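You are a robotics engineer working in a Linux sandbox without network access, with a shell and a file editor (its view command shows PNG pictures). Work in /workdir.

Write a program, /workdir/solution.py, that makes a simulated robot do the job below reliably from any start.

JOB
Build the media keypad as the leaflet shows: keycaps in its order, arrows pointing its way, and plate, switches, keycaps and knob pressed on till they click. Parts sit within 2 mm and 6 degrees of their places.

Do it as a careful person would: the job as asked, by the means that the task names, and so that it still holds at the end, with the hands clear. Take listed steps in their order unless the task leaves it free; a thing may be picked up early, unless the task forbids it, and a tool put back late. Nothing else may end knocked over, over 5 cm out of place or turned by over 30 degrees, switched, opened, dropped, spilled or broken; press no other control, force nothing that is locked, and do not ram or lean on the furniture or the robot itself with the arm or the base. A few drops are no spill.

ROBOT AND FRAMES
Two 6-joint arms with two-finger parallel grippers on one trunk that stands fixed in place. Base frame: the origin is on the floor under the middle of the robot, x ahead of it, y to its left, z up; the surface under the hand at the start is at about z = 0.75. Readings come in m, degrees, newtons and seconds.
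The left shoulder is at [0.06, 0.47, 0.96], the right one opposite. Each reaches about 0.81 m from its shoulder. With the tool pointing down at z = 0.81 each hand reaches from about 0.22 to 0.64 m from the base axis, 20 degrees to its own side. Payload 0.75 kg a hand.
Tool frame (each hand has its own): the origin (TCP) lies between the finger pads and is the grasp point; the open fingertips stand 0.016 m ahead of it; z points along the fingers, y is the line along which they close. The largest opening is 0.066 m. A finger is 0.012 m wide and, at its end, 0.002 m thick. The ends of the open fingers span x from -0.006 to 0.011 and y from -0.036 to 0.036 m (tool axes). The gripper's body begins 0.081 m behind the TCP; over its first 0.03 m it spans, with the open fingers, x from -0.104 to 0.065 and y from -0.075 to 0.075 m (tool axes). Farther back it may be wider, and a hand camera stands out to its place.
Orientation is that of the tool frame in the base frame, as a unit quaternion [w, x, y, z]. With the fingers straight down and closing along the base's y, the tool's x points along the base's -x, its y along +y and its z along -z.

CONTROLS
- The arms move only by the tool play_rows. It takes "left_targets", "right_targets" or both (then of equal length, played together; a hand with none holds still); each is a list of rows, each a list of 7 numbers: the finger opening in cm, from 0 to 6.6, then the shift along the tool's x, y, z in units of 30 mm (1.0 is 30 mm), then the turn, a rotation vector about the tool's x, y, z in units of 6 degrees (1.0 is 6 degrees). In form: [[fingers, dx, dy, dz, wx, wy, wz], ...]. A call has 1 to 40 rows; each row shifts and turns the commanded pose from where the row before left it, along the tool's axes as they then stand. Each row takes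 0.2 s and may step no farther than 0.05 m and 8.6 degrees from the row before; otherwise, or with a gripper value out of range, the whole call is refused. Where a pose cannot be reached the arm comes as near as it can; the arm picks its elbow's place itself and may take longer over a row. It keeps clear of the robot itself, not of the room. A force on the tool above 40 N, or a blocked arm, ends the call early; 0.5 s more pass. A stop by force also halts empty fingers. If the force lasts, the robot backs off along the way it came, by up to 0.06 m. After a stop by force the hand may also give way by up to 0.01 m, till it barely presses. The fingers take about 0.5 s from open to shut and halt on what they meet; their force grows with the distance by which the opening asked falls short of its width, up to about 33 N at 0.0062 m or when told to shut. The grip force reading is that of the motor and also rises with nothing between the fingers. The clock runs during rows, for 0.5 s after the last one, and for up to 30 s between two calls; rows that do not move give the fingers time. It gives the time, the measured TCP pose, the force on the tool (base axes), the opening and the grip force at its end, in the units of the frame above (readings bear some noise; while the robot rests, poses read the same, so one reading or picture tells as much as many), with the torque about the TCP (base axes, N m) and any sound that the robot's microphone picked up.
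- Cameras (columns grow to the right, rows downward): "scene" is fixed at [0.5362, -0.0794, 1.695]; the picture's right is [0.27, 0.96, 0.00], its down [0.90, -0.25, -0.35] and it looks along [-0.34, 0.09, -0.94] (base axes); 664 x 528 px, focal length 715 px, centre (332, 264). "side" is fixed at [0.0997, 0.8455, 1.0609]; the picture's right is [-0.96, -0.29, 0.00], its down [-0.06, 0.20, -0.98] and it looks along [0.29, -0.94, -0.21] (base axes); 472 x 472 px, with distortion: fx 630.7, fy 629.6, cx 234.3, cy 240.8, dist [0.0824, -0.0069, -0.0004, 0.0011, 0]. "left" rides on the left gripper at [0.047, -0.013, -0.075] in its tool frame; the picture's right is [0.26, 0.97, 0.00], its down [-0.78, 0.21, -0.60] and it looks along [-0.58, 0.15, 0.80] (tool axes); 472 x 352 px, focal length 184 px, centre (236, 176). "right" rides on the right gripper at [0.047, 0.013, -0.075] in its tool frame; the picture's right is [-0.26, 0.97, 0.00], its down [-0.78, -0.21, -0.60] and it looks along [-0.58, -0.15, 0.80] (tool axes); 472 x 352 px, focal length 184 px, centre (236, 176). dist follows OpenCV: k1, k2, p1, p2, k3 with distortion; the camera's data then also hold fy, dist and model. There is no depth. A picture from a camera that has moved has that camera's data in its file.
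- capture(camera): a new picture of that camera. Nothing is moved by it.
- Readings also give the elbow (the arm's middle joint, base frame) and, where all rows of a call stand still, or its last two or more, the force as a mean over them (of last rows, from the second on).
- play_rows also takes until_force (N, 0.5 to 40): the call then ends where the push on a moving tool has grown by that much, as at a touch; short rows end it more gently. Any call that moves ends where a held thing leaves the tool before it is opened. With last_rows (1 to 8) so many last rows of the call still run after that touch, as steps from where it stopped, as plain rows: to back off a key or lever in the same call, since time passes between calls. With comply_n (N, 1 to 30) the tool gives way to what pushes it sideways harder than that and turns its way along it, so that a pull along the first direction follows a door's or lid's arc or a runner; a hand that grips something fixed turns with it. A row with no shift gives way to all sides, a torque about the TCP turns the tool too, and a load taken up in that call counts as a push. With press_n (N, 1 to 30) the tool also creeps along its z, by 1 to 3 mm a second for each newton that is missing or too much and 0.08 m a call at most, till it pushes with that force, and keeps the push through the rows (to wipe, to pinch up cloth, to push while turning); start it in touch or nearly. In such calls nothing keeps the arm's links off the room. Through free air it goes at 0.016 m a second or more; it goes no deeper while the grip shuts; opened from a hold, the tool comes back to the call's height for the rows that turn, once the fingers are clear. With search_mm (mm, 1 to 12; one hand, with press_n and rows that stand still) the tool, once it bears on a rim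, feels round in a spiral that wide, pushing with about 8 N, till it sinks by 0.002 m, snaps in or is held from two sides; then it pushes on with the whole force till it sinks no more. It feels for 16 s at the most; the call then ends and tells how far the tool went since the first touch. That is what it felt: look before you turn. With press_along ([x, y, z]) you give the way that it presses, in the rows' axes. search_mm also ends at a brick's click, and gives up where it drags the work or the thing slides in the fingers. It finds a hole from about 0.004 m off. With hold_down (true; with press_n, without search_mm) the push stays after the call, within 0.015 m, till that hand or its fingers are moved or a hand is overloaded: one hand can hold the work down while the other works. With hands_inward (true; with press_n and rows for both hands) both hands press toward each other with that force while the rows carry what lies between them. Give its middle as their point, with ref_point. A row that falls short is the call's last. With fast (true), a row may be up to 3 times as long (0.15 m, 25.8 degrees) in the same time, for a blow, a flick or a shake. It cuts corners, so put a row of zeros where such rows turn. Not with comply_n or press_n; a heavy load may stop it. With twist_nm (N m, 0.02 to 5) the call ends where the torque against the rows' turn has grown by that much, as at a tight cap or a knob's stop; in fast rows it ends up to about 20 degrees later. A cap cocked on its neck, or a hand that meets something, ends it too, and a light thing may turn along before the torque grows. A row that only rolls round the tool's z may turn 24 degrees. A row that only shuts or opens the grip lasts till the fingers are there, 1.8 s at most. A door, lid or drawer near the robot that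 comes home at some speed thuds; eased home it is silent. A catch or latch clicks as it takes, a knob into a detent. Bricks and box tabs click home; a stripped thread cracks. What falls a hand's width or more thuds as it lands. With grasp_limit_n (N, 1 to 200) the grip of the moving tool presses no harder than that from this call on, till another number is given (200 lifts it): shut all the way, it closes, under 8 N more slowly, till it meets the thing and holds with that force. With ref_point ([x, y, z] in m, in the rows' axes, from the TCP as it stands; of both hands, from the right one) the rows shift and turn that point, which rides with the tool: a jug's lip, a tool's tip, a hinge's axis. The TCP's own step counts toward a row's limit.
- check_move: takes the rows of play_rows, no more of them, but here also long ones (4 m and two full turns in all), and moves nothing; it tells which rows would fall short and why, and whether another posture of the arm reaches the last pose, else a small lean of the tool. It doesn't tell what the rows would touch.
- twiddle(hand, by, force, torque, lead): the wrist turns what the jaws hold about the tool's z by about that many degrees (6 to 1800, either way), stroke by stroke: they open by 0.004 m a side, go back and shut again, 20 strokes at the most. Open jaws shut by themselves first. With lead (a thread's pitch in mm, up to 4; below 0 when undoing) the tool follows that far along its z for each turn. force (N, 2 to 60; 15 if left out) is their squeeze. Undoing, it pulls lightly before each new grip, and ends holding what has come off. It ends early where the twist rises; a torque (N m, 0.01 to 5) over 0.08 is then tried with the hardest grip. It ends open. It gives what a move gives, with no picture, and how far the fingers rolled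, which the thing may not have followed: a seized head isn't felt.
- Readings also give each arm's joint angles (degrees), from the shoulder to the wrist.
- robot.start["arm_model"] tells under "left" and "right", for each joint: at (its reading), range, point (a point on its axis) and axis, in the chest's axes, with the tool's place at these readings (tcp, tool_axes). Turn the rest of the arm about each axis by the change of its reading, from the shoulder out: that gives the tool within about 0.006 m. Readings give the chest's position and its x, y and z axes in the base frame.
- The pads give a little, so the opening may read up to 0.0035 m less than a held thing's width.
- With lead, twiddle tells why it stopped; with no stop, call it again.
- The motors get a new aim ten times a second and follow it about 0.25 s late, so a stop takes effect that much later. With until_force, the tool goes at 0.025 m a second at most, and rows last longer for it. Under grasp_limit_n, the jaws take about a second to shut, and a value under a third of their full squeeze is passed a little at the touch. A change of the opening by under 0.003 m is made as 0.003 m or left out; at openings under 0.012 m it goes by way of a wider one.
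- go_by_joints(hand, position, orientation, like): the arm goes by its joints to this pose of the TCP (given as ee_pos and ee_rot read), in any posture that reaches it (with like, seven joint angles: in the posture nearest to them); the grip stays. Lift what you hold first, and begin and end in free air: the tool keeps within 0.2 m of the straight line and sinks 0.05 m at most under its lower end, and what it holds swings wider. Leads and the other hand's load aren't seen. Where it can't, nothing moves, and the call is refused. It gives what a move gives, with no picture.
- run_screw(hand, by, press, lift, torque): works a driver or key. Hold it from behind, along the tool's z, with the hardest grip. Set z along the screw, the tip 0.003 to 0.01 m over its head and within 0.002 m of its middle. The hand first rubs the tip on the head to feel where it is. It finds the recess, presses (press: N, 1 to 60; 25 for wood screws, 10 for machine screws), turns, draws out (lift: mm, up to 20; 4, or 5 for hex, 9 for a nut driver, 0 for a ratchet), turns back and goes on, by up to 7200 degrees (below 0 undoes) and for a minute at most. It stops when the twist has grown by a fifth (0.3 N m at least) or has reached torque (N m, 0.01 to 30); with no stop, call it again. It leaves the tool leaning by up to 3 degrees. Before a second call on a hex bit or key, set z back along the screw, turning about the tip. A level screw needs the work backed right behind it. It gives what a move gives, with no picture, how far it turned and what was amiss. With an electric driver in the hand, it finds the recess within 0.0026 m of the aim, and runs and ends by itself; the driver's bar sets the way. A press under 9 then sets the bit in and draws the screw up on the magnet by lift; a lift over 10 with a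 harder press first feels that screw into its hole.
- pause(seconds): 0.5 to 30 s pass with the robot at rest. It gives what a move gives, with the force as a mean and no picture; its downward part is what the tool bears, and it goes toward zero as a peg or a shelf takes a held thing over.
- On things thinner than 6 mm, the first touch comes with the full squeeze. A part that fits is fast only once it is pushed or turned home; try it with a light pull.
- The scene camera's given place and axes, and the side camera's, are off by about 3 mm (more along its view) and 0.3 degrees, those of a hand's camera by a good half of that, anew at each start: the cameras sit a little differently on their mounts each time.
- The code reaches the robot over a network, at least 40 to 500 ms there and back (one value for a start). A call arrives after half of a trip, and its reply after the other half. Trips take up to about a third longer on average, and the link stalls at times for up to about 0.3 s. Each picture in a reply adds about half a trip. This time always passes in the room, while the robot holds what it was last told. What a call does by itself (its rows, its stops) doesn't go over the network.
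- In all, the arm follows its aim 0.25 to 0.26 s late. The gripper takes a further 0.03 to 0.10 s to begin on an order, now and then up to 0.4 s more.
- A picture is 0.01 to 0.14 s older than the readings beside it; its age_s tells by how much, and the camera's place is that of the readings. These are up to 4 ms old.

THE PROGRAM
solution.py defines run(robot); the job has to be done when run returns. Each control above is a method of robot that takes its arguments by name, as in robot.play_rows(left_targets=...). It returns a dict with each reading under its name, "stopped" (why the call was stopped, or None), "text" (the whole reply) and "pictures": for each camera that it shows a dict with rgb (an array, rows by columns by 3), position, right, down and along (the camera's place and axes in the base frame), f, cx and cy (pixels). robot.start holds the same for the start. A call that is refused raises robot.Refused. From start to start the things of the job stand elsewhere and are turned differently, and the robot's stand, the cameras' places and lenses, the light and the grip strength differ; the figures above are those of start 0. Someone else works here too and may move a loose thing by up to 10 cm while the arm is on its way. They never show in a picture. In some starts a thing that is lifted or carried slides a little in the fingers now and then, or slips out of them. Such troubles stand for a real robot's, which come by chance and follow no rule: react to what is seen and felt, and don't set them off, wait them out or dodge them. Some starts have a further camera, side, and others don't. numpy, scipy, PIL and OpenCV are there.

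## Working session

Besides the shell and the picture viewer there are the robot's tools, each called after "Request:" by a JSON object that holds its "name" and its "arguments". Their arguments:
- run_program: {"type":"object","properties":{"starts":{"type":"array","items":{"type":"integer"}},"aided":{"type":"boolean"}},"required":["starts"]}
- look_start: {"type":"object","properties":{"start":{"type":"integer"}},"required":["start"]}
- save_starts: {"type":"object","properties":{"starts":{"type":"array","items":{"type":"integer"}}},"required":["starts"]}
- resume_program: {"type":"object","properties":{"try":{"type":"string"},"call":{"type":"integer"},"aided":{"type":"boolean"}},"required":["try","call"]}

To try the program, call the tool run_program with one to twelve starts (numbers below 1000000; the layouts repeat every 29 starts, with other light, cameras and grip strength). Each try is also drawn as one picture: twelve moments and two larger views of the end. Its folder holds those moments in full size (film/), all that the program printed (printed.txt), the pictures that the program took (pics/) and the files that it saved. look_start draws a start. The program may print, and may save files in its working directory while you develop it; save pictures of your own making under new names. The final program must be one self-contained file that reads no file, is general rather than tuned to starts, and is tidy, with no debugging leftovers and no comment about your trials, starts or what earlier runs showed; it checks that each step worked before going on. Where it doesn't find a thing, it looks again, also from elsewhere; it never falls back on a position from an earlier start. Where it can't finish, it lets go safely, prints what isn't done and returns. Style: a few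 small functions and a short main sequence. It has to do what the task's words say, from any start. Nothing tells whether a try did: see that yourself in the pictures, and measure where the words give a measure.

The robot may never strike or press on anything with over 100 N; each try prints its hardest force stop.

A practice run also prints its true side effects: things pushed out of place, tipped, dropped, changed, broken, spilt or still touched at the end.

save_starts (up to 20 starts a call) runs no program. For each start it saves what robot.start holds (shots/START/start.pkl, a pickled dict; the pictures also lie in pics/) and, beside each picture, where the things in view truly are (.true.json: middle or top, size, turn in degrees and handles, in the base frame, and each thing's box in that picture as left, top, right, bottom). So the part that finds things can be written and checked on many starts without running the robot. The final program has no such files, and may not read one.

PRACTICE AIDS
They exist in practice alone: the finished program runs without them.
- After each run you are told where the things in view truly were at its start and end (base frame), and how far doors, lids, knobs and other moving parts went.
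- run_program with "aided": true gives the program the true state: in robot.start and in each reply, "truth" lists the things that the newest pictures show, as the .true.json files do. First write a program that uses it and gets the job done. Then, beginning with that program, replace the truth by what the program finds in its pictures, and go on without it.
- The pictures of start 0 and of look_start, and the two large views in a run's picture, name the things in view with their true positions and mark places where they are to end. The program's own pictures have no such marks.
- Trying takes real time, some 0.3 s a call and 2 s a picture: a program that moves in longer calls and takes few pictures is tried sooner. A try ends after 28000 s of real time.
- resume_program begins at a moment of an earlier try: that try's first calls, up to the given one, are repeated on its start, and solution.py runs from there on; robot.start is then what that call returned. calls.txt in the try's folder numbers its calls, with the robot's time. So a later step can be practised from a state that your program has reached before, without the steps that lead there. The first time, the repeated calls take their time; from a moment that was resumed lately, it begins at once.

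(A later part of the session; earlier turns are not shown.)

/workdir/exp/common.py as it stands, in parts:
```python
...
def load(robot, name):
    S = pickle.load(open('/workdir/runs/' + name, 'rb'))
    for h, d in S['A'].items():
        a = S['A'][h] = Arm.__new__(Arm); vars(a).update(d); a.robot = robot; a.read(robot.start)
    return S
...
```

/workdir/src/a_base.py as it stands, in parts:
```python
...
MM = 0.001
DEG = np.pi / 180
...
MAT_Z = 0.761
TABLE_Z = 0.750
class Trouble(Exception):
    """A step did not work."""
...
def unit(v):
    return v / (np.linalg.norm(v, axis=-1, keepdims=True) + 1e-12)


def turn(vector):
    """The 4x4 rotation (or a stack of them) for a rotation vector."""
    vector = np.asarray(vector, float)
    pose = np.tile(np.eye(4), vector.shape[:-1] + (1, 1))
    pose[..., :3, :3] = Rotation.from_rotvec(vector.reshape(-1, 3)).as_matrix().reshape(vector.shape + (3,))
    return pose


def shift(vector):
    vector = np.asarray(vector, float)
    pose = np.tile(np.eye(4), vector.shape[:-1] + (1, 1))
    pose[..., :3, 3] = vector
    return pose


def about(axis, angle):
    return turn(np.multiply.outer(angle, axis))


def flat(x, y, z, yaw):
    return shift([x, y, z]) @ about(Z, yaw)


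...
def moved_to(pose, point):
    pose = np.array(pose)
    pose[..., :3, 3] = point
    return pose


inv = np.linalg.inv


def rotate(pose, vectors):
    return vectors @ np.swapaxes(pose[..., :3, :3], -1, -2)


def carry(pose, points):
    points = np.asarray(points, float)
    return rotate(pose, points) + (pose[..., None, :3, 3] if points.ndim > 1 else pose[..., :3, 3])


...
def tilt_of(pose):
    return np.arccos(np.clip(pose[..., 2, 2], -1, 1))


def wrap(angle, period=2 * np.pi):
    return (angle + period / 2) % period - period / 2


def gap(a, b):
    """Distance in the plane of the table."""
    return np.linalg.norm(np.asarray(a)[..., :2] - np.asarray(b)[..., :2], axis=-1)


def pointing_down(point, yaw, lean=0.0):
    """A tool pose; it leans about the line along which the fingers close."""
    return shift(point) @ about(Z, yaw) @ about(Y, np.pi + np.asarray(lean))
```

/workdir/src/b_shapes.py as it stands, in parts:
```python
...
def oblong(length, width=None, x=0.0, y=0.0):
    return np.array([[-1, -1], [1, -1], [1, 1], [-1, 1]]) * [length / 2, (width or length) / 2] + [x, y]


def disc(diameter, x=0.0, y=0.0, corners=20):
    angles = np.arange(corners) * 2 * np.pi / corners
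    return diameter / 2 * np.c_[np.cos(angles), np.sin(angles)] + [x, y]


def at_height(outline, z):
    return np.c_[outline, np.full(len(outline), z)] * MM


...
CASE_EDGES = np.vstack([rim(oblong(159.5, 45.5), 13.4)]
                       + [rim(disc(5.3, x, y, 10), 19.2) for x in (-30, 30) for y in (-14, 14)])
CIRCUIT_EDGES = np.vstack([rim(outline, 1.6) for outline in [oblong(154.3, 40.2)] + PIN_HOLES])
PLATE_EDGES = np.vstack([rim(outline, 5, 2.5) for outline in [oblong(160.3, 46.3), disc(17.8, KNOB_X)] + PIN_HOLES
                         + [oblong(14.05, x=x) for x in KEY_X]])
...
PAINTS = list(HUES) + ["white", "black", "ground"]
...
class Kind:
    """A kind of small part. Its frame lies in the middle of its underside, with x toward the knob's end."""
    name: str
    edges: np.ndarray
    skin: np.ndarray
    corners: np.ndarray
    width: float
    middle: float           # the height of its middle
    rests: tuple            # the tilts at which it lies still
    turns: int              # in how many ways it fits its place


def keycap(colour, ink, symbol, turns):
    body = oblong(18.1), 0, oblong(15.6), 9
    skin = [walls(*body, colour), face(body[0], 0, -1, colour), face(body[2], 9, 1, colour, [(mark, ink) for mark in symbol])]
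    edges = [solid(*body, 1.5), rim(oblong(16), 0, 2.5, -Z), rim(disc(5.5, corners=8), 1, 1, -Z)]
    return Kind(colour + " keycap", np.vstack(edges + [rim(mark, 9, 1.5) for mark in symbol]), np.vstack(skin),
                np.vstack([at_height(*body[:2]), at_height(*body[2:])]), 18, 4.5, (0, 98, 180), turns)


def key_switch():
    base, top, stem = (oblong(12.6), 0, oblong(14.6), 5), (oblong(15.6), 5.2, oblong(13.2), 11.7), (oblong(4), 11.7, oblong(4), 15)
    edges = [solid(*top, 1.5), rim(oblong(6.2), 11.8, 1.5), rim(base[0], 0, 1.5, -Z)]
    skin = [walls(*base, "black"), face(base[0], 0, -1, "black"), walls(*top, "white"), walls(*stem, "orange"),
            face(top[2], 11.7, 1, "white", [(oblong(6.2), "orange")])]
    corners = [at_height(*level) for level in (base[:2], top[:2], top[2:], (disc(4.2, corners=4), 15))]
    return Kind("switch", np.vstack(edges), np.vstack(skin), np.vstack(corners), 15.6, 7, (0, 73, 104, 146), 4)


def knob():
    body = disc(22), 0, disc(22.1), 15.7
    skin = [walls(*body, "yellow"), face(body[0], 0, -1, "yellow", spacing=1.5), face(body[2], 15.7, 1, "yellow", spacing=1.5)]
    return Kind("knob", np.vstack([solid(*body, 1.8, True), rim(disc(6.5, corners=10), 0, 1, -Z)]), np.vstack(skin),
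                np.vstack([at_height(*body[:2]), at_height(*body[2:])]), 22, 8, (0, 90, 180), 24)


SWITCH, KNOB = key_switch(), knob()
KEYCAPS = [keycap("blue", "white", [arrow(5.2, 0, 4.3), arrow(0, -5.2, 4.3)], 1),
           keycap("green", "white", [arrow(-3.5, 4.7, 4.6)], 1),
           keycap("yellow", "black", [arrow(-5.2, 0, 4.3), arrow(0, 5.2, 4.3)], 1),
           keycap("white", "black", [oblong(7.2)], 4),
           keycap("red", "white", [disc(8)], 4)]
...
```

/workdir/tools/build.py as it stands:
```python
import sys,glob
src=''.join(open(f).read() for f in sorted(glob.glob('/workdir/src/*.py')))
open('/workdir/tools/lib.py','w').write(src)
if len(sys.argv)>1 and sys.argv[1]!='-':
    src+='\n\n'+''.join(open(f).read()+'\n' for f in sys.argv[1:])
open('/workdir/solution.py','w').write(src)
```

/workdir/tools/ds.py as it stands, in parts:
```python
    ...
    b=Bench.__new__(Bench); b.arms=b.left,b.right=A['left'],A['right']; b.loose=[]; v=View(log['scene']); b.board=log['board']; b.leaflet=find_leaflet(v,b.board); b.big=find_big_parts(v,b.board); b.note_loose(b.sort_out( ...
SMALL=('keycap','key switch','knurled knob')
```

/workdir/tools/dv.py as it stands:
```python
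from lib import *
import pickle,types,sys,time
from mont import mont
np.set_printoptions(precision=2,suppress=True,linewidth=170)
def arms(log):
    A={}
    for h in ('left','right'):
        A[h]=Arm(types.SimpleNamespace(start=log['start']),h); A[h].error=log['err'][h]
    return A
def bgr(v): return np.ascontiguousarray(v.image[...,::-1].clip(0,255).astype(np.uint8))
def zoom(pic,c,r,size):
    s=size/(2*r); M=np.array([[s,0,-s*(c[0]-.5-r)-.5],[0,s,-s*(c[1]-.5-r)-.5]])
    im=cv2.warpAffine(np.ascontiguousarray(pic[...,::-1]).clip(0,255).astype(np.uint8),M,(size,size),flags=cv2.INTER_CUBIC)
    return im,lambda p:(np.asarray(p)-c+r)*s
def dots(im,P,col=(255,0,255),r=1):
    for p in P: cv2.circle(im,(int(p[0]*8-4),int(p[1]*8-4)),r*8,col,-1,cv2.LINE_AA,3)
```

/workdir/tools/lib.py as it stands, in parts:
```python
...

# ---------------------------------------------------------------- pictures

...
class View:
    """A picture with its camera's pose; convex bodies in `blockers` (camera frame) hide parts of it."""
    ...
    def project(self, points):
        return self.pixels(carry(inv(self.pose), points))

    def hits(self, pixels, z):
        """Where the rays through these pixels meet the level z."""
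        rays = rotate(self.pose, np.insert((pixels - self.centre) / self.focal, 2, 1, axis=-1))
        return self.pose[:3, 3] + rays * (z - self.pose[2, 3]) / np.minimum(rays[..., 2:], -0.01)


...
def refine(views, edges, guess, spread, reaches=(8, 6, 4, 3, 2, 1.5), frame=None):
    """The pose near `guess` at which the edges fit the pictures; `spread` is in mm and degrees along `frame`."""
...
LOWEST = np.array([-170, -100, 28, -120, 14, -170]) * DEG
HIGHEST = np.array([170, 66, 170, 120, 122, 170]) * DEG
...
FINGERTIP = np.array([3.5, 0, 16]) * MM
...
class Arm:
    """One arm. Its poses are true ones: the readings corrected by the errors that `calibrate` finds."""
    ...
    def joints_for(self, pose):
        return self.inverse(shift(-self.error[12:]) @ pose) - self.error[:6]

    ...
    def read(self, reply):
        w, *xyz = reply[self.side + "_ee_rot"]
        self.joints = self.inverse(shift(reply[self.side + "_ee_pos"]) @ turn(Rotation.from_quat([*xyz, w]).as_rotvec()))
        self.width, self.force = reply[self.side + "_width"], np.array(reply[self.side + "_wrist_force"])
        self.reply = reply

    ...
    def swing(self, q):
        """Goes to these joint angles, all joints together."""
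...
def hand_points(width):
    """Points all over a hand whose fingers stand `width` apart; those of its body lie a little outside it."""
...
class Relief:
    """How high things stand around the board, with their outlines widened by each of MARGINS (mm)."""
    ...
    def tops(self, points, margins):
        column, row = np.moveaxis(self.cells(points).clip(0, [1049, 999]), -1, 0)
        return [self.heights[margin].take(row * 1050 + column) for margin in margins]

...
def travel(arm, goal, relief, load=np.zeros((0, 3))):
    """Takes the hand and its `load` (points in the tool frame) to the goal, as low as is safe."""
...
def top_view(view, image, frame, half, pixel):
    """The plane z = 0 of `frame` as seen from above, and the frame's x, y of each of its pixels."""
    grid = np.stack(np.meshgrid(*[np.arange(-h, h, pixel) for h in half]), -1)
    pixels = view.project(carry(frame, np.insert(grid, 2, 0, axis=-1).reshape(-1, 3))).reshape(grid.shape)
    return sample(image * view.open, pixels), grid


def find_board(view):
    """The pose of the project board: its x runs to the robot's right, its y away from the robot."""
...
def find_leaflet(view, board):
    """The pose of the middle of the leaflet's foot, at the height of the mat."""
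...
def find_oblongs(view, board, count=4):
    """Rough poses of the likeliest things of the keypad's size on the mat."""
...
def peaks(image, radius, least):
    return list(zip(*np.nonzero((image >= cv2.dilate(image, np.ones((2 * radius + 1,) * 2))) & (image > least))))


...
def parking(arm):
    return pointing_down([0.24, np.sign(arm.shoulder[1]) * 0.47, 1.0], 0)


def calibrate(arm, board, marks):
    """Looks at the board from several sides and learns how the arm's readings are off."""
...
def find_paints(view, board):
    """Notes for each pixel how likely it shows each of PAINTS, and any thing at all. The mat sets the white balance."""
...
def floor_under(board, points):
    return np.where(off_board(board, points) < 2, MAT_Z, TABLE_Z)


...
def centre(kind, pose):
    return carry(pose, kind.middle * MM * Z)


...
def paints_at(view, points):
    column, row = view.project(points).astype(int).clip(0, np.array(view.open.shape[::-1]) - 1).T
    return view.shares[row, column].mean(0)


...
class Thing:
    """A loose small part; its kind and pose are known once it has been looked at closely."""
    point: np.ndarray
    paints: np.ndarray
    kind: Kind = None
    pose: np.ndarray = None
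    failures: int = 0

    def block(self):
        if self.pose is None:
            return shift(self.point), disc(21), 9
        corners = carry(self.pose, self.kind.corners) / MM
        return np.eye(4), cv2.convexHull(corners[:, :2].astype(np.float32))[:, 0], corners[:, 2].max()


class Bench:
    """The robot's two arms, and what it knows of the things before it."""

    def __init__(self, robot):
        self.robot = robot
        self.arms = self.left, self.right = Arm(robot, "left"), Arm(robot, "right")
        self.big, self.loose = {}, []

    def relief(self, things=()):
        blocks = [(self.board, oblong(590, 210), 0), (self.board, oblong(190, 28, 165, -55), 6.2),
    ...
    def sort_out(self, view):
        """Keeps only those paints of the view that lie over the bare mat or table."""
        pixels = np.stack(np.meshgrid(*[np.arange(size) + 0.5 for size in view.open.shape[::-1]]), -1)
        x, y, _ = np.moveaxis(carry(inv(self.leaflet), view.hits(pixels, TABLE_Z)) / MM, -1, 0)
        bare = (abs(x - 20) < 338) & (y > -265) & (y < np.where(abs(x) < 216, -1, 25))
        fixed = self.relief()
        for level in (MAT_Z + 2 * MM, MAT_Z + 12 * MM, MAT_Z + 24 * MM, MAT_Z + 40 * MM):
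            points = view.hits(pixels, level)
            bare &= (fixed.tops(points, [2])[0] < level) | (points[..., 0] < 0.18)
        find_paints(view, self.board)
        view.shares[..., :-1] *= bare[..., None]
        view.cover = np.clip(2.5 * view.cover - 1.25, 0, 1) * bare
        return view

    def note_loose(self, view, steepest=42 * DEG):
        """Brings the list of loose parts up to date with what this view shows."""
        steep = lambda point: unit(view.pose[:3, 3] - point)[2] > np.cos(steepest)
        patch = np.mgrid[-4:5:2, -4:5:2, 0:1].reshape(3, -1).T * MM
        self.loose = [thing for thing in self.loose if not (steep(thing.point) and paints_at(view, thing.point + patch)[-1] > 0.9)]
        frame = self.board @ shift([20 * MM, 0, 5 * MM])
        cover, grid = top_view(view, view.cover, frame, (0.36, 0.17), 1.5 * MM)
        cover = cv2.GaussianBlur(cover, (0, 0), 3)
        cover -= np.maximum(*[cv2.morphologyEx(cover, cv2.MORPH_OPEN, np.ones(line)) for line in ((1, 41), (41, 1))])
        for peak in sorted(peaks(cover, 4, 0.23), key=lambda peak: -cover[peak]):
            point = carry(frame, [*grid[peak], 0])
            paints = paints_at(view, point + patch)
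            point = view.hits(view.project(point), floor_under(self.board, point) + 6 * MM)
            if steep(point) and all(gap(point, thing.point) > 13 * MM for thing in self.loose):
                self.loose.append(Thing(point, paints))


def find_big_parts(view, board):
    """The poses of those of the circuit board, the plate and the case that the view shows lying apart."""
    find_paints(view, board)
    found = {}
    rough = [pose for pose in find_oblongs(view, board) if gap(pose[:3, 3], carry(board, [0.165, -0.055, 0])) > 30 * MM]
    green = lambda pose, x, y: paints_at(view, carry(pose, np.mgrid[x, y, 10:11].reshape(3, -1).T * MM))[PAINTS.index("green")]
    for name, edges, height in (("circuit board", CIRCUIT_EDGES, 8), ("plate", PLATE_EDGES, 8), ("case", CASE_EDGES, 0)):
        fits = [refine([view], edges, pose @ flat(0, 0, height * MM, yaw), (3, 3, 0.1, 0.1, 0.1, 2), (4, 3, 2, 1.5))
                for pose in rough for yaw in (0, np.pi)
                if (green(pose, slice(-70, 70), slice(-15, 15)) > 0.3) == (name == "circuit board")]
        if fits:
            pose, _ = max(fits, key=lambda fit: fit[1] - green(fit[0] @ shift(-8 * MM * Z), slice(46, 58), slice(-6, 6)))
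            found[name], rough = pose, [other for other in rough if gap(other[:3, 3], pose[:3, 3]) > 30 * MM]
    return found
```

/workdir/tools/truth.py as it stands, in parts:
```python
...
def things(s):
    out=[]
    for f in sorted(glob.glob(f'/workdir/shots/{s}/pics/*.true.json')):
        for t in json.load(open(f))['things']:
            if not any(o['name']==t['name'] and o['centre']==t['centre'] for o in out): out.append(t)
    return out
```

```bash
cd /workdir; python3 - <<'E'
p='src/b_shapes.py'; s=open(p).read()
s=s.replace('''    turns: int              # in how many ways it fits its place
''','''    turns: int              # in how many ways it fits its place
    hold: float             # the height of the fingertips on it when it is fitted
    entry: float            # how far above its seat it meets the keypad
    seat: float             # the height of its seat over the underside of the plate
''')
s=s.replace("18, 4.5, (0, 98, 180), turns)","18, 4.5, (0, 98, 180), turns, 2, 4.5, 10.5)")
s=s.replace("15.6, 7, (0, 73, 104, 146), 4)","15.6, 7,\n                (0, 73, 104, 146), 4, 6.3, 5, 0)")
s=s.replace("22, 8, (0, 90, 180), 24)","22, 8, (0, 90, 180), 24, 5, 13, 6)")
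open(p,'w').write(s)
p='src/a_base.py'; s=open(p).read()
s=s.replace('''inv = np.linalg.inv
''','''def raised(pose, height):
    return shift(height * MM * Z) @ pose


def backed(pose, distance):
    return pose @ shift(-distance * MM * Z)


inv = np.linalg.inv
''')
open(p,'w').write(s)
E
cat > src/i_bench.py <<'E'
# ---------------------------------------------------------------- what lies where

@dataclass(eq=False)
class Big:
    """One of the three long parts. Its frame lies in the middle of its underside."""
    name: str
    edges: np.ndarray
    width: float
    top: float
    hold: float             # the height of the fingertips on it
    pose: np.ndarray = None
    height: float = 8       # over the mat


@dataclass(eq=False)
class Thing:
    """A loose small part; its kind and pose are known once it has been looked at closely."""
    point: np.ndarray
    paints: np.ndarray
    kind: Kind = None
    pose: np.ndarray = None

    def block(self):
        if self.pose is None:
            return shift(self.point), disc(21), 9
        corners = carry(self.pose, self.kind.corners) / MM
        return np.eye(4), cv2.convexHull(corners[:, :2].astype(np.float32))[:, 0], corners[:, 2].max()


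class Bench:
    """The robot's two arms, and what it knows of the things before it."""

    def __init__(self, robot):
        self.robot = robot
        self.arms = self.left, self.right = Arm(robot, "left"), Arm(robot, "right")
        self.circuit, self.plate = Big("circuit board", CIRCUIT_EDGES, 40, 20, -3.5), Big("plate", PLATE_EDGES, 46, 22, 0.3)
        self.case = Big("case", CASE_EDGES, 46, 25, 4, height=0)
        self.big, self.loose = [self.circuit, self.plate, self.case], []
        self.random = np.random.default_rng(0)

    def relief(self, without=None, fixed_only=False):
        blocks = [(self.board, oblong(590, 210), 0), (self.board, oblong(190, 28, 165, -55), 6.2),
                  (np.eye(4), oblong(346, 2000), 838),                          # the robot's stand
                  (self.leaflet, oblong(1200, 300, 0, 178), 25),                # tools beside the leaflet
                  (self.leaflet, oblong(300, 300, -470, -60), 40)]              # the dish
        blocks += [(self.board, oblong(7, 32, x, y), 8) for x in (-245, -145) for y in (-45, 45)]
        blocks += [(part.pose, oblong(160, 46), part.top) for part in self.big if part is not without]
        blocks += [thing.block() for thing in self.loose if thing is not without and not fixed_only]
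        return Relief(self.board, self.leaflet, blocks)

    def sort_out(self, view):
        """Keeps only those paints of the view that lie over the bare mat or table."""
        pixels = np.stack(np.meshgrid(*[np.arange(size) + 0.5 for size in view.open.shape[::-1]]), -1)
        x, y, _ = np.moveaxis(carry(inv(self.leaflet), view.hits(pixels, TABLE_Z)) / MM, -1, 0)
        bare = (x > -295) & (x < 358) & (y > -265) & (y < np.where(abs(x) < 216, -1, 25))
        fixed = self.relief(fixed_only=True)
        for level in (MAT_Z + 2 * MM, MAT_Z + 12 * MM, MAT_Z + 24 * MM, MAT_Z + 40 * MM):
            points = view.hits(pixels, level)
            bare &= (fixed.tops(points, [2])[0] < level) | (points[..., 0] < 0.18)
        find_paints(view, self.board)
        view.shares[..., :-1] *= bare[..., None]
        view.cover = np.clip(2.5 * view.cover - 1.25, 0, 1) * bare
        return view

    def note_loose(self, view, steepest=42 * DEG):
        """Brings the list of loose parts up to date with what this view shows."""
        steep = lambda point: unit(view.pose[:3, 3] - point)[2] > np.cos(steepest)
        patch = np.mgrid[-4:5:2, -4:5:2, 0:1].reshape(3, -1).T * MM
        self.sort_out(view)
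        self.loose = [thing for thing in self.loose
                      if not (steep(thing.point) and paints_at(view, thing.point + patch)[-1] > 0.9)]
        frame = self.board @ shift([20 * MM, 0, 5 * MM])
        cover, grid = top_view(view, view.cover, frame, (0.36, 0.17), 1.5 * MM)
        cover = cv2.GaussianBlur(cover, (0, 0), 3)
        cover -= np.maximum(*[cv2.morphologyEx(cover, cv2.MORPH_OPEN, np.ones(line)) for line in ((1, 41), (41, 1))])
        for peak in sorted(peaks(cover, 4, 0.23), key=lambda peak: -cover[peak]):
            point = carry(frame, [*grid[peak], 0])
            paints = paints_at(view, point + patch)
            point = view.hits(view.project(point), floor_under(self.board, point) + 6 * MM)
            if steep(point) and all(gap(point, thing.point) > 13 * MM for thing in self.loose):
                self.loose.append(Thing(point, paints))
        return view

    def note_big(self, view):
        """Finds the long parts: the circuit board by its colour, the others by their edges."""
        find_paints(view, self.board)
        rack = carry(self.board, [0.165, -0.055, 0])
        rough = [pose for pose in find_oblongs(view, self.board) if gap(pose[:3, 3], rack) > 30 * MM]
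        green = lambda pose, x, y: paints_at(view, carry(pose, np.mgrid[x, y, 10:11].reshape(3, -1).T * MM))[PAINTS.index("green")]
        for part in self.big:
            fits = [refine([view], part.edges, pose @ flat(0, 0, part.height * MM, yaw), (3, 3, 0.1, 0.1, 0.1, 2), (4, 3, 2, 1.5))
                    for pose in rough for yaw in (0, np.pi)
                    if (green(pose, slice(-70, 70), slice(-15, 15)) > 0.3) == (part is self.circuit)]
            if not fits:
                raise Trouble(f"the {part.name} is not to be seen")
            part.pose, _ = max(fits, key=lambda fit: fit[1] - green(raised(fit[0], -8), slice(46, 58), slice(-6, 6)))
            rough = [pose for pose in rough if gap(pose[:3, 3], part.pose[:3, 3]) > 30 * MM]

    def scene(self):
        return View(self.robot.capture(camera="scene")["pictures"]["scene"])

    def park(self, *arms):
        for arm in arms:
            if gap(arm.pose[:3, 3], parking(arm)[:3, 3]) > 50 * MM:
                travel(arm, parking(arm), self.relief())

    def use(self, arm):
        """Takes the other arm out of this one's way."""
        self.park(self.left if arm is self.right else self.right)
        return arm

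    def survey(self):
        self.park(*self.arms)
        view = self.scene()
        self.note_big(view)
        self.loose = []
        self.note_loose(view, 70 * DEG)

    def get_ready(self):
        for arm in self.arms:
            arm.swing(arm.joints_for(parking(arm)))
        view = self.scene()
        self.board, quality = find_board(view)
        self.leaflet = find_leaflet(view, self.board)
        self.note_big(view)
        self.note_loose(view, 70 * DEG)
        for arm in (self.right, self.left):
            calibrate(self.use(arm), self.board, [(part.edges, part.pose) for part in self.big])


E
cat > src/j_plan.py <<'E'
# ---------------------------------------------------------------- choosing grasps

APPROACH = 30               # mm along the fingers
REGRASP = 10                # the cost of setting a part down and taking it anew
YAWS, LEANS, SLANTS = np.arange(0, 360, 30), np.arange(-50, 51, 5), np.arange(0, 360, 5)


def gripping(height, slant=0.0, depth=0.0, x=0.0):
    """The tool's pose in a part's frame, its tips `depth` past the point at this height."""
    return pointing_down(np.array([x, 0, height]) * MM, 0, slant) @ shift(depth * MM * Z - FINGERTIP)


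def opening(kind):
    return (kind.width + 8) * MM


def strain(arm, poses):
    """How awkward these poses are for the arm; infinite where it cannot come and go."""
    q = np.array([arm.joints_for(each) for each in (poses, backed(poses, APPROACH), raised(poses, 25))])
    slack = np.minimum(q - LOWEST, HIGHEST - q).min(0) / DEG
    cost = 4 * np.exp(-slack.clip(0) / [2, 2, 10, 10, 5, 4]).sum(-1) + 8 * (1 + poses[..., 2, 2])
    return np.where((slack > 0).all(-1) & (poses[..., 2, 2] < -0.5), cost, np.inf)


def effort(arm, poses, relief, width):
    """The strain of these poses, plus a cost for how near the hand comes to other things."""
    cost = strain(arm, poses)
    room = relief.room(carry(poses[cost < np.inf], hand_points(width)))
    cost[cost < np.inf] += np.where(room < -2, np.inf, 16 * np.exp(-room / 2))
    return cost


def free_spots(bench, relief):
    """Clear places on the mat, spread out from where both hands reach."""
    points = carry(bench.board, at_height(np.mgrid[-270:271:6, -78:79:6].reshape(2, -1).T, 0))
    room = relief.room(points[:, None] + at_height(disc(26, corners=8), 1))
    order = np.argsort(abs(points[:, 1]) + abs(points[:, 0] - 0.33) / 2 - room * 0.01)
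    spots = []
    for point in points[order][room[order] >= 5]:
        if all(gap(point, spot) > 25 * MM for spot in spots):
            spots.append(point)
    return np.array(spots[:30])


class Regrasps:
    """The cheapest ways of getting a held part upright into the left hand by setting it down and taking it anew.

    A grasp's slant is the angle between the fingers and the part's own down, about the line along which they close.
    """

    def __init__(self, bench, kind, relief):
        self.spots = free_spots(bench, relief)
        poses = shift(self.spots)[:, None, None] @ about(Z, YAWS * DEG)[:, None] @ gripping(4.5, LEANS * DEG)
        self.efforts = np.array([effort(arm, poses, relief, opening(kind)) for arm in bench.arms])     # arm, spot, yaw, lean
        straight = np.max([np.roll(self.efforts[0, :, :, len(LEANS) // 2], 3 * i, 1) for i in range(4)], 0)
        self.holding = np.full((2, len(SLANTS)), np.inf)                                              # arm, slant
        for _ in range(4):
            self.letting_go = np.full((len(SLANTS), *straight.shape), np.inf)                          # tilt, spot, yaw
            for rest in kind.rests:
                taking = [(self.efforts + self.holding[:, None, None, np.round((LEANS - tilt) / 5).astype(int) % 72]).min((0, 3))
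                          for tilt in (rest, -rest)]
                lying_so = np.minimum(taking[0], np.roll(taking[1], 6, 1))
                if rest in (0, 180):
                    lying_so = np.minimum(lying_so, np.roll(lying_so, 3, 1))
                if rest == 0:
                    lying_so = np.minimum(lying_so, straight)
                for tilt, cost in ((rest, lying_so), (-rest, np.roll(lying_so, 6, 1))):
                    topple = (wrap(SLANTS - tilt, 360) / (8 if rest else 14)) ** 4
                    self.letting_go = np.minimum(self.letting_go, REGRASP + cost + topple[:, None, None])
            self.holding = np.array([[self.placings(hand, slant).min() for slant in SLANTS] for hand in (0, 1)])

    def placings(self, hand, slant):
        """The whole cost by spot, yaw and lean at which this hand may set the part down."""
        return self.efforts[hand] + np.moveaxis(self.letting_go[np.round((LEANS - slant) / 5).astype(int) % 72], 0, -1)

    def best_placing(self, hand, slant):
        costs = self.placings(hand, slant)
        spot, yaw, lean = np.unravel_index(np.argmin(costs), costs.shape)
        return pointing_down(self.spots[spot], YAWS[yaw] * DEG, LEANS[lean] * DEG)


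def choose_grasp(bench, thing, seat):
    """The arm and the grasp with which to take the part, and whether it can go to its seat in that grasp."""
    kind, relief = thing.kind, bench.relief(without=thing)
    turns = about(Z, np.linspace(0, 2 * np.pi, max(4, kind.turns), endpoint=False))
    fitting = strain(bench.left, seat @ about(Z, np.array([0, np.pi])) @ gripping(kind.hold))
    grasps = turns @ gripping(kind.hold)
    costs = effort(bench.left, thing.pose @ grasps, relief, opening(kind))
    costs += [fitting[0], np.inf, fitting[1], np.inf] if kind.turns == 1 else fitting.min()
    options = [(costs - fitting.min(), bench.left, grasps, True)]
    if options[0][0].min() > REGRASP:
        grasps = turns[:, None] @ gripping(kind.middle, SLANTS * DEG, kind.middle - 4.5)
        for arm, onward in zip(bench.arms, Regrasps(bench, kind, relief).holding):
            costs = effort(arm, thing.pose @ grasps, relief, opening(kind)) + onward
            options.append((costs.ravel(), arm, grasps.reshape(-1, 4, 4), False))
    costs, arm, grasps, ready = min(options, key=lambda option: option[0].min())
    if costs.min() == np.inf:
        raise Trouble(f"no hand can get at the {kind.name}")
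    return arm, grasps[np.argmin(costs)], ready, costs.min()


E
python3 tools/build.py; cat > tools/t_plan.py <<'E'
from dv import *
import json
from multiprocessing import Pool
def truth(n):
    T=[]
    for cam in ('scene','side','left','right'):
        try: t=json.load(open(f'/workdir/shots/{n}/pics/000_{cam}.true.json'))
        except: continue
        for x in (t if isinstance(t,list) else t['things']):
            if not any(x['name']==o['name'] and gap(x['centre'],o['centre'])<.003 for o in T): T.append(x)
    return T
def tp(t,z): return flat(*t['centre'][:2],z,t['yaw']*DEG)
def one(n):
    out=[]; T=truth(n); st=pickle.load(open(f'/workdir/shots/{n}/start.pkl','rb')); b=Bench(types.SimpleNamespace(start=st)); N=lambda s:[t for t in T if s in t['name']]
    b.circuit.pose=tp(N('circuit')[0],MAT_Z+.008); b.board=b.circuit.pose@shift([.195,-.045,-.008]); b.leaflet=tp(N('leaflet')[0],MAT_Z)@shift([0,-.0965,0]) if N('leaflet') else b.board@shift([0,.132,0])
    b.plate.pose=tp(N('case')[0],MAT_Z+.0206); b.big=[b.plate]
    for t in T:
        k={'keycap':KEYCAPS[3],'key switch':SWITCH,'knurled knob':KNOB}.get(t['name'])
        if not k: continue
        if t['tilt']<5 or t['tilt']>175: P=about(Z,t['yaw']*DEG)@about(Y,t['tilt']*DEG)
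        elif t['tilt']<60:
            c=carry(inv(b.board),t['centre']); o=np.sign(c)*(X if abs(c[0])-.295>abs(c[1])-.105 else Y); o=rotate(b.board,o); P=turn(np.cross(Z,o)*t['tilt']*DEG)@about(Z,np.arctan2(o[1],o[0])+.7)
        else: P=about(Z,t['yaw']*DEG)@about(Y,t['tilt']*DEG)
        P=moved_to(P,t['centre']-P[:3,2]*k.middle*MM); P[2,3]+=floor_under(b.board,np.array(t['centre']))-carry(P,k.corners)[:,2].min()
        b.loose.append(Thing(centre(k,P),None,k,P))
    for th in list(b.loose):
        t0=time.process_time(); line='%s T%d:'%(th.kind.name[:6],tilt_of(th.pose)/DEG); keep=th.pose; tot=None
        try:
          for i in range(5):
            arm,G,ready,c=choose_grasp(b,th,b.plate.pose@shift([.016,0,0])); tot=tot or c; room=b.relief(th).room(carry(th.pose@G,hand_points(opening(th.kind))))
            line+=' %s%d r%d c%.0f'%(arm.side[0],180-tilt_of(th.pose@G)/DEG,room,c)
            if ready: break
            held=inv(G); sl=np.arctan2(held[0,2],-held[2,2])/DEG; R=Regrasps(b,th.kind,b.relief(th)); tool=R.best_placing(b.arms.index(arm),sl); P=tool@held; tl=tilt_of(P)/DEG
            rest=min(th.kind.rests,key=lambda r:abs(r-tl)); ax=unit(np.cross(Z,P[:3,2])); P=turn(ax*(rest-tl)*DEG)@P; P=moved_to(P,tool[:3,3]-P[:3,2]*th.kind.middle*MM); P[2,3]+=MAT_Z-carry(P,th.kind.corners)[:,2].min(); th.pose=P; line+=' >%d T%d'%(180-tilt_of(tool)/DEG,tl)
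        except Trouble as e: line+=' FAIL'; tot=99
        th.pose=keep
        if tot>16 : out.append(line)
    return '%d [%d] '%(n,len(b.loose))+' | '.join(out)
for l in Pool(2).imap(one,[int(a) for a in sys.argv[1:]] or range(29)): print(l)
E
cd tools; time python3 t_plan.py
```

```text
0 [11] switch T104: FAIL | white  T45: l37 r1 c26 >50 T15 l0 r12 c0
1 [11] switch T104: r14 r3 c28 >15 T74 l33 r12 c13 >30 T10 l0 r12 c0 | switch T146: FAIL | switch T104: r13 r12 c24 >15 T75 l33 r12 c13 >30 T10 l0 r12 c0
2 [11] switch T104: r0 r1 c34 >30 T74 l28 r12 c13 >34 T9 l0 r12 c0 | switch T104: l13 r5 c25 >15 T74 l33 r12 c13 >30 T10 l0 r12 c0 | switch T104: r13 r5 c25 >15 T74 l28 r12 c13 >34 T9 l0 r12 c0 | white  T180: r34 r8 c30 >40 T105 l43 r12 c15 >45 T10 l0 r12 c0
3 [11] switch T104: r38 r2 c22 >50 T15 l0 r12 c0 | switch T104: r38 r12 c16 >50 T15 l0 r12 c0 | switch T146: r36 r12 c26 >35 T74 l33 r12 c13 >30 T10 l0 r12 c0
4 [11] white  T179: r40 r12 c29 >40 T100 l43 r12 c15 >45 T10 l0 r12 c0 | knob T89: r15 r12 c25 >4 T90 r44 r12 c15 >34 T9 l0 r12 c0
5 [11] switch T0: l45 r8 c17 >34 T9 l0 r12 c0 | switch T104: r20 r2 c35 >50 T75 l38 r5 c15 >24 T10 l0 r12 c0 | switch T0: r29 r12 c23 >25 T5 l0 r12 c0 | switch T0: FAIL | white  T0: r15 r12 c22 >20 T5 l0 r8 c0 | white  T0: r15 r12 c22 >20 T5 l0 r8 c0 | white  T0: r45 r12 c27 >35 T10 l0 r3 c4
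6 [11] switch T104: r38 r5 c18 >50 T15 l0 r12 c0
7 [11] switch T0: r30 r12 c17 >39 T9 l0 r12 c0 | switch T0: r30 r12 c17 >39 T9 l0 r12 c0 | white  T180: r30 r3 c34 >45 T105 l43 r12 c15 >45 T10 l0 r12 c0 | white  T179: r45 r12 c30 >34 T100 l43 r8 c16 >45 T10 l0 r12 c0 | knob T0: r30 r12 c17 >39 T9 l0 r12 c0
8 [11] 
9 [11] 
10 [11] switch T147: l23 r8 c38 >19 T150 l36 r12 c26 >34 T74 l28 r12 c13 >34 T9 l0 r12 c0 | white  T180: r40 r8 c30 >39 T99 l38 r12 c15 >50 T10 l0 r12 c0
11 [11] switch T73: FAIL | white  T180: l9 r8 c40 >9 T180 r40 r12 c30 >40 T100 l48 r12 c15 >39 T9 l0 r12 c0
12 [11] white  T180: l14 r2 c48 >15 T179 l40 r12 c29 >40 T99 l43 r12 c15 >45 T10 l0 r12 c0 | knob T89: l51 r2 c22 >30 T10 l0 r12 c0
13 [11] 
14 [11] switch T104: FAIL | switch T73: FAIL | white  T180: l30 r12 c29 >50 T99 l43 r12 c15 >45 T10 l0 r12 c0
15 [11] switch T104: FAIL | switch T104: r13 r8 c24 >15 T74 l33 r12 c13 >30 T10 l0 r12 c0
16 [11] 
17 [11] white  T179: r40 r12 c30 >40 T100 r43 r12 c16 >45 T10 l0 r12 c0 | knob T89: FAIL
18 [11] white  T180: r29 r8 c30 >50 T99 l43 r12 c15 >45 T10 l0 r12 c0
19 [11] switch T0: FAIL
20 [11] switch T146: l41 r5 c28 >30 T74 l33 r12 c13 >30 T9 l0 r12 c0 | switch T73: r17 r8 c25 >15 T74 l33 r12 c13 >30 T9 l0 r12 c0 | white  T180: r40 r12 c29 >39 T99 l43 r12 c15 >45 T10 l0 r12 c0
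21 [11] switch T0: r20 r12 c18 >25 T5 l0 r12 c0 | switch T0: l29 r3 c17 >20 T10 l0 r12 c0 | switch T0: r20 r3 c21 >25 T5 l0 r12 c0 | switch T0: r20 r3 c22 >25 T5 l0 r12 c0 | white  T0: r20 r12 c18 >25 T5 l0 r12 c0 | white  T0: r19 r12 c18 >25 T5 l0 r12 c0 | white  T0: r20 r12 c18 >25 T5 l0 r12 c0 | white  T0: r20 r12 c18 >25 T5 l0 r12 c0 | white  T0: r20 r12 c18 >25 T5 l0 r12 c0 | knob T0: r20 r12 c18 >25 T5 l0 r12 c0
22 [11] switch T104: r38 r2 c23 >50 T15 l0 r12 c0 | white  T179: r35 r8 c30 >40 T105 r48 r12 c15 >40 T9 l0 r12 c0 | white  T0: r34 r3 c17 >30 T5 l0 r12 c0
23 [11] switch T145: r36 r12 c27 >35 T74 r33 r12 c13 >30 T9 l0 r12 c0
24 [11] switch T73: l48 r5 c17 >15 T10 l0 r8 c1 | switch T0: r20 r2 c20 >25 T5 l0 r12 c1 | white  T180: r39 r12 c33 >40 T100 l53 r12 c19 >34 T9 l0 r8 c1 | knob T89: r15 r12 c28 >4 T90 r44 r12 c18 >35 T10 l0 r12 c1
25 [11] white  T179: r40 r12 c29 >40 T100 r43 r12 c15 >45 T10 l0 r12 c0 | white  T180: r39 r8 c29 >40 T100 r43 r12 c15 >45 T10 l0 r12 c0
26 [11] switch T146: r31 r8 c27 >40 T74 l33 r12 c13 >30 T9 l0 r12 c0 | white  T180: FAIL
27 [11] switch T104: r38 r12 c21 >50 T15 l0 r12 c0
28 [11] white  T180: l24 r1 c44 >45 T110 l43 r12 c15 >45 T10 l0 r12 c0
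real	1m51.715s
user	3m23.215s
sys	0m16.527s
```

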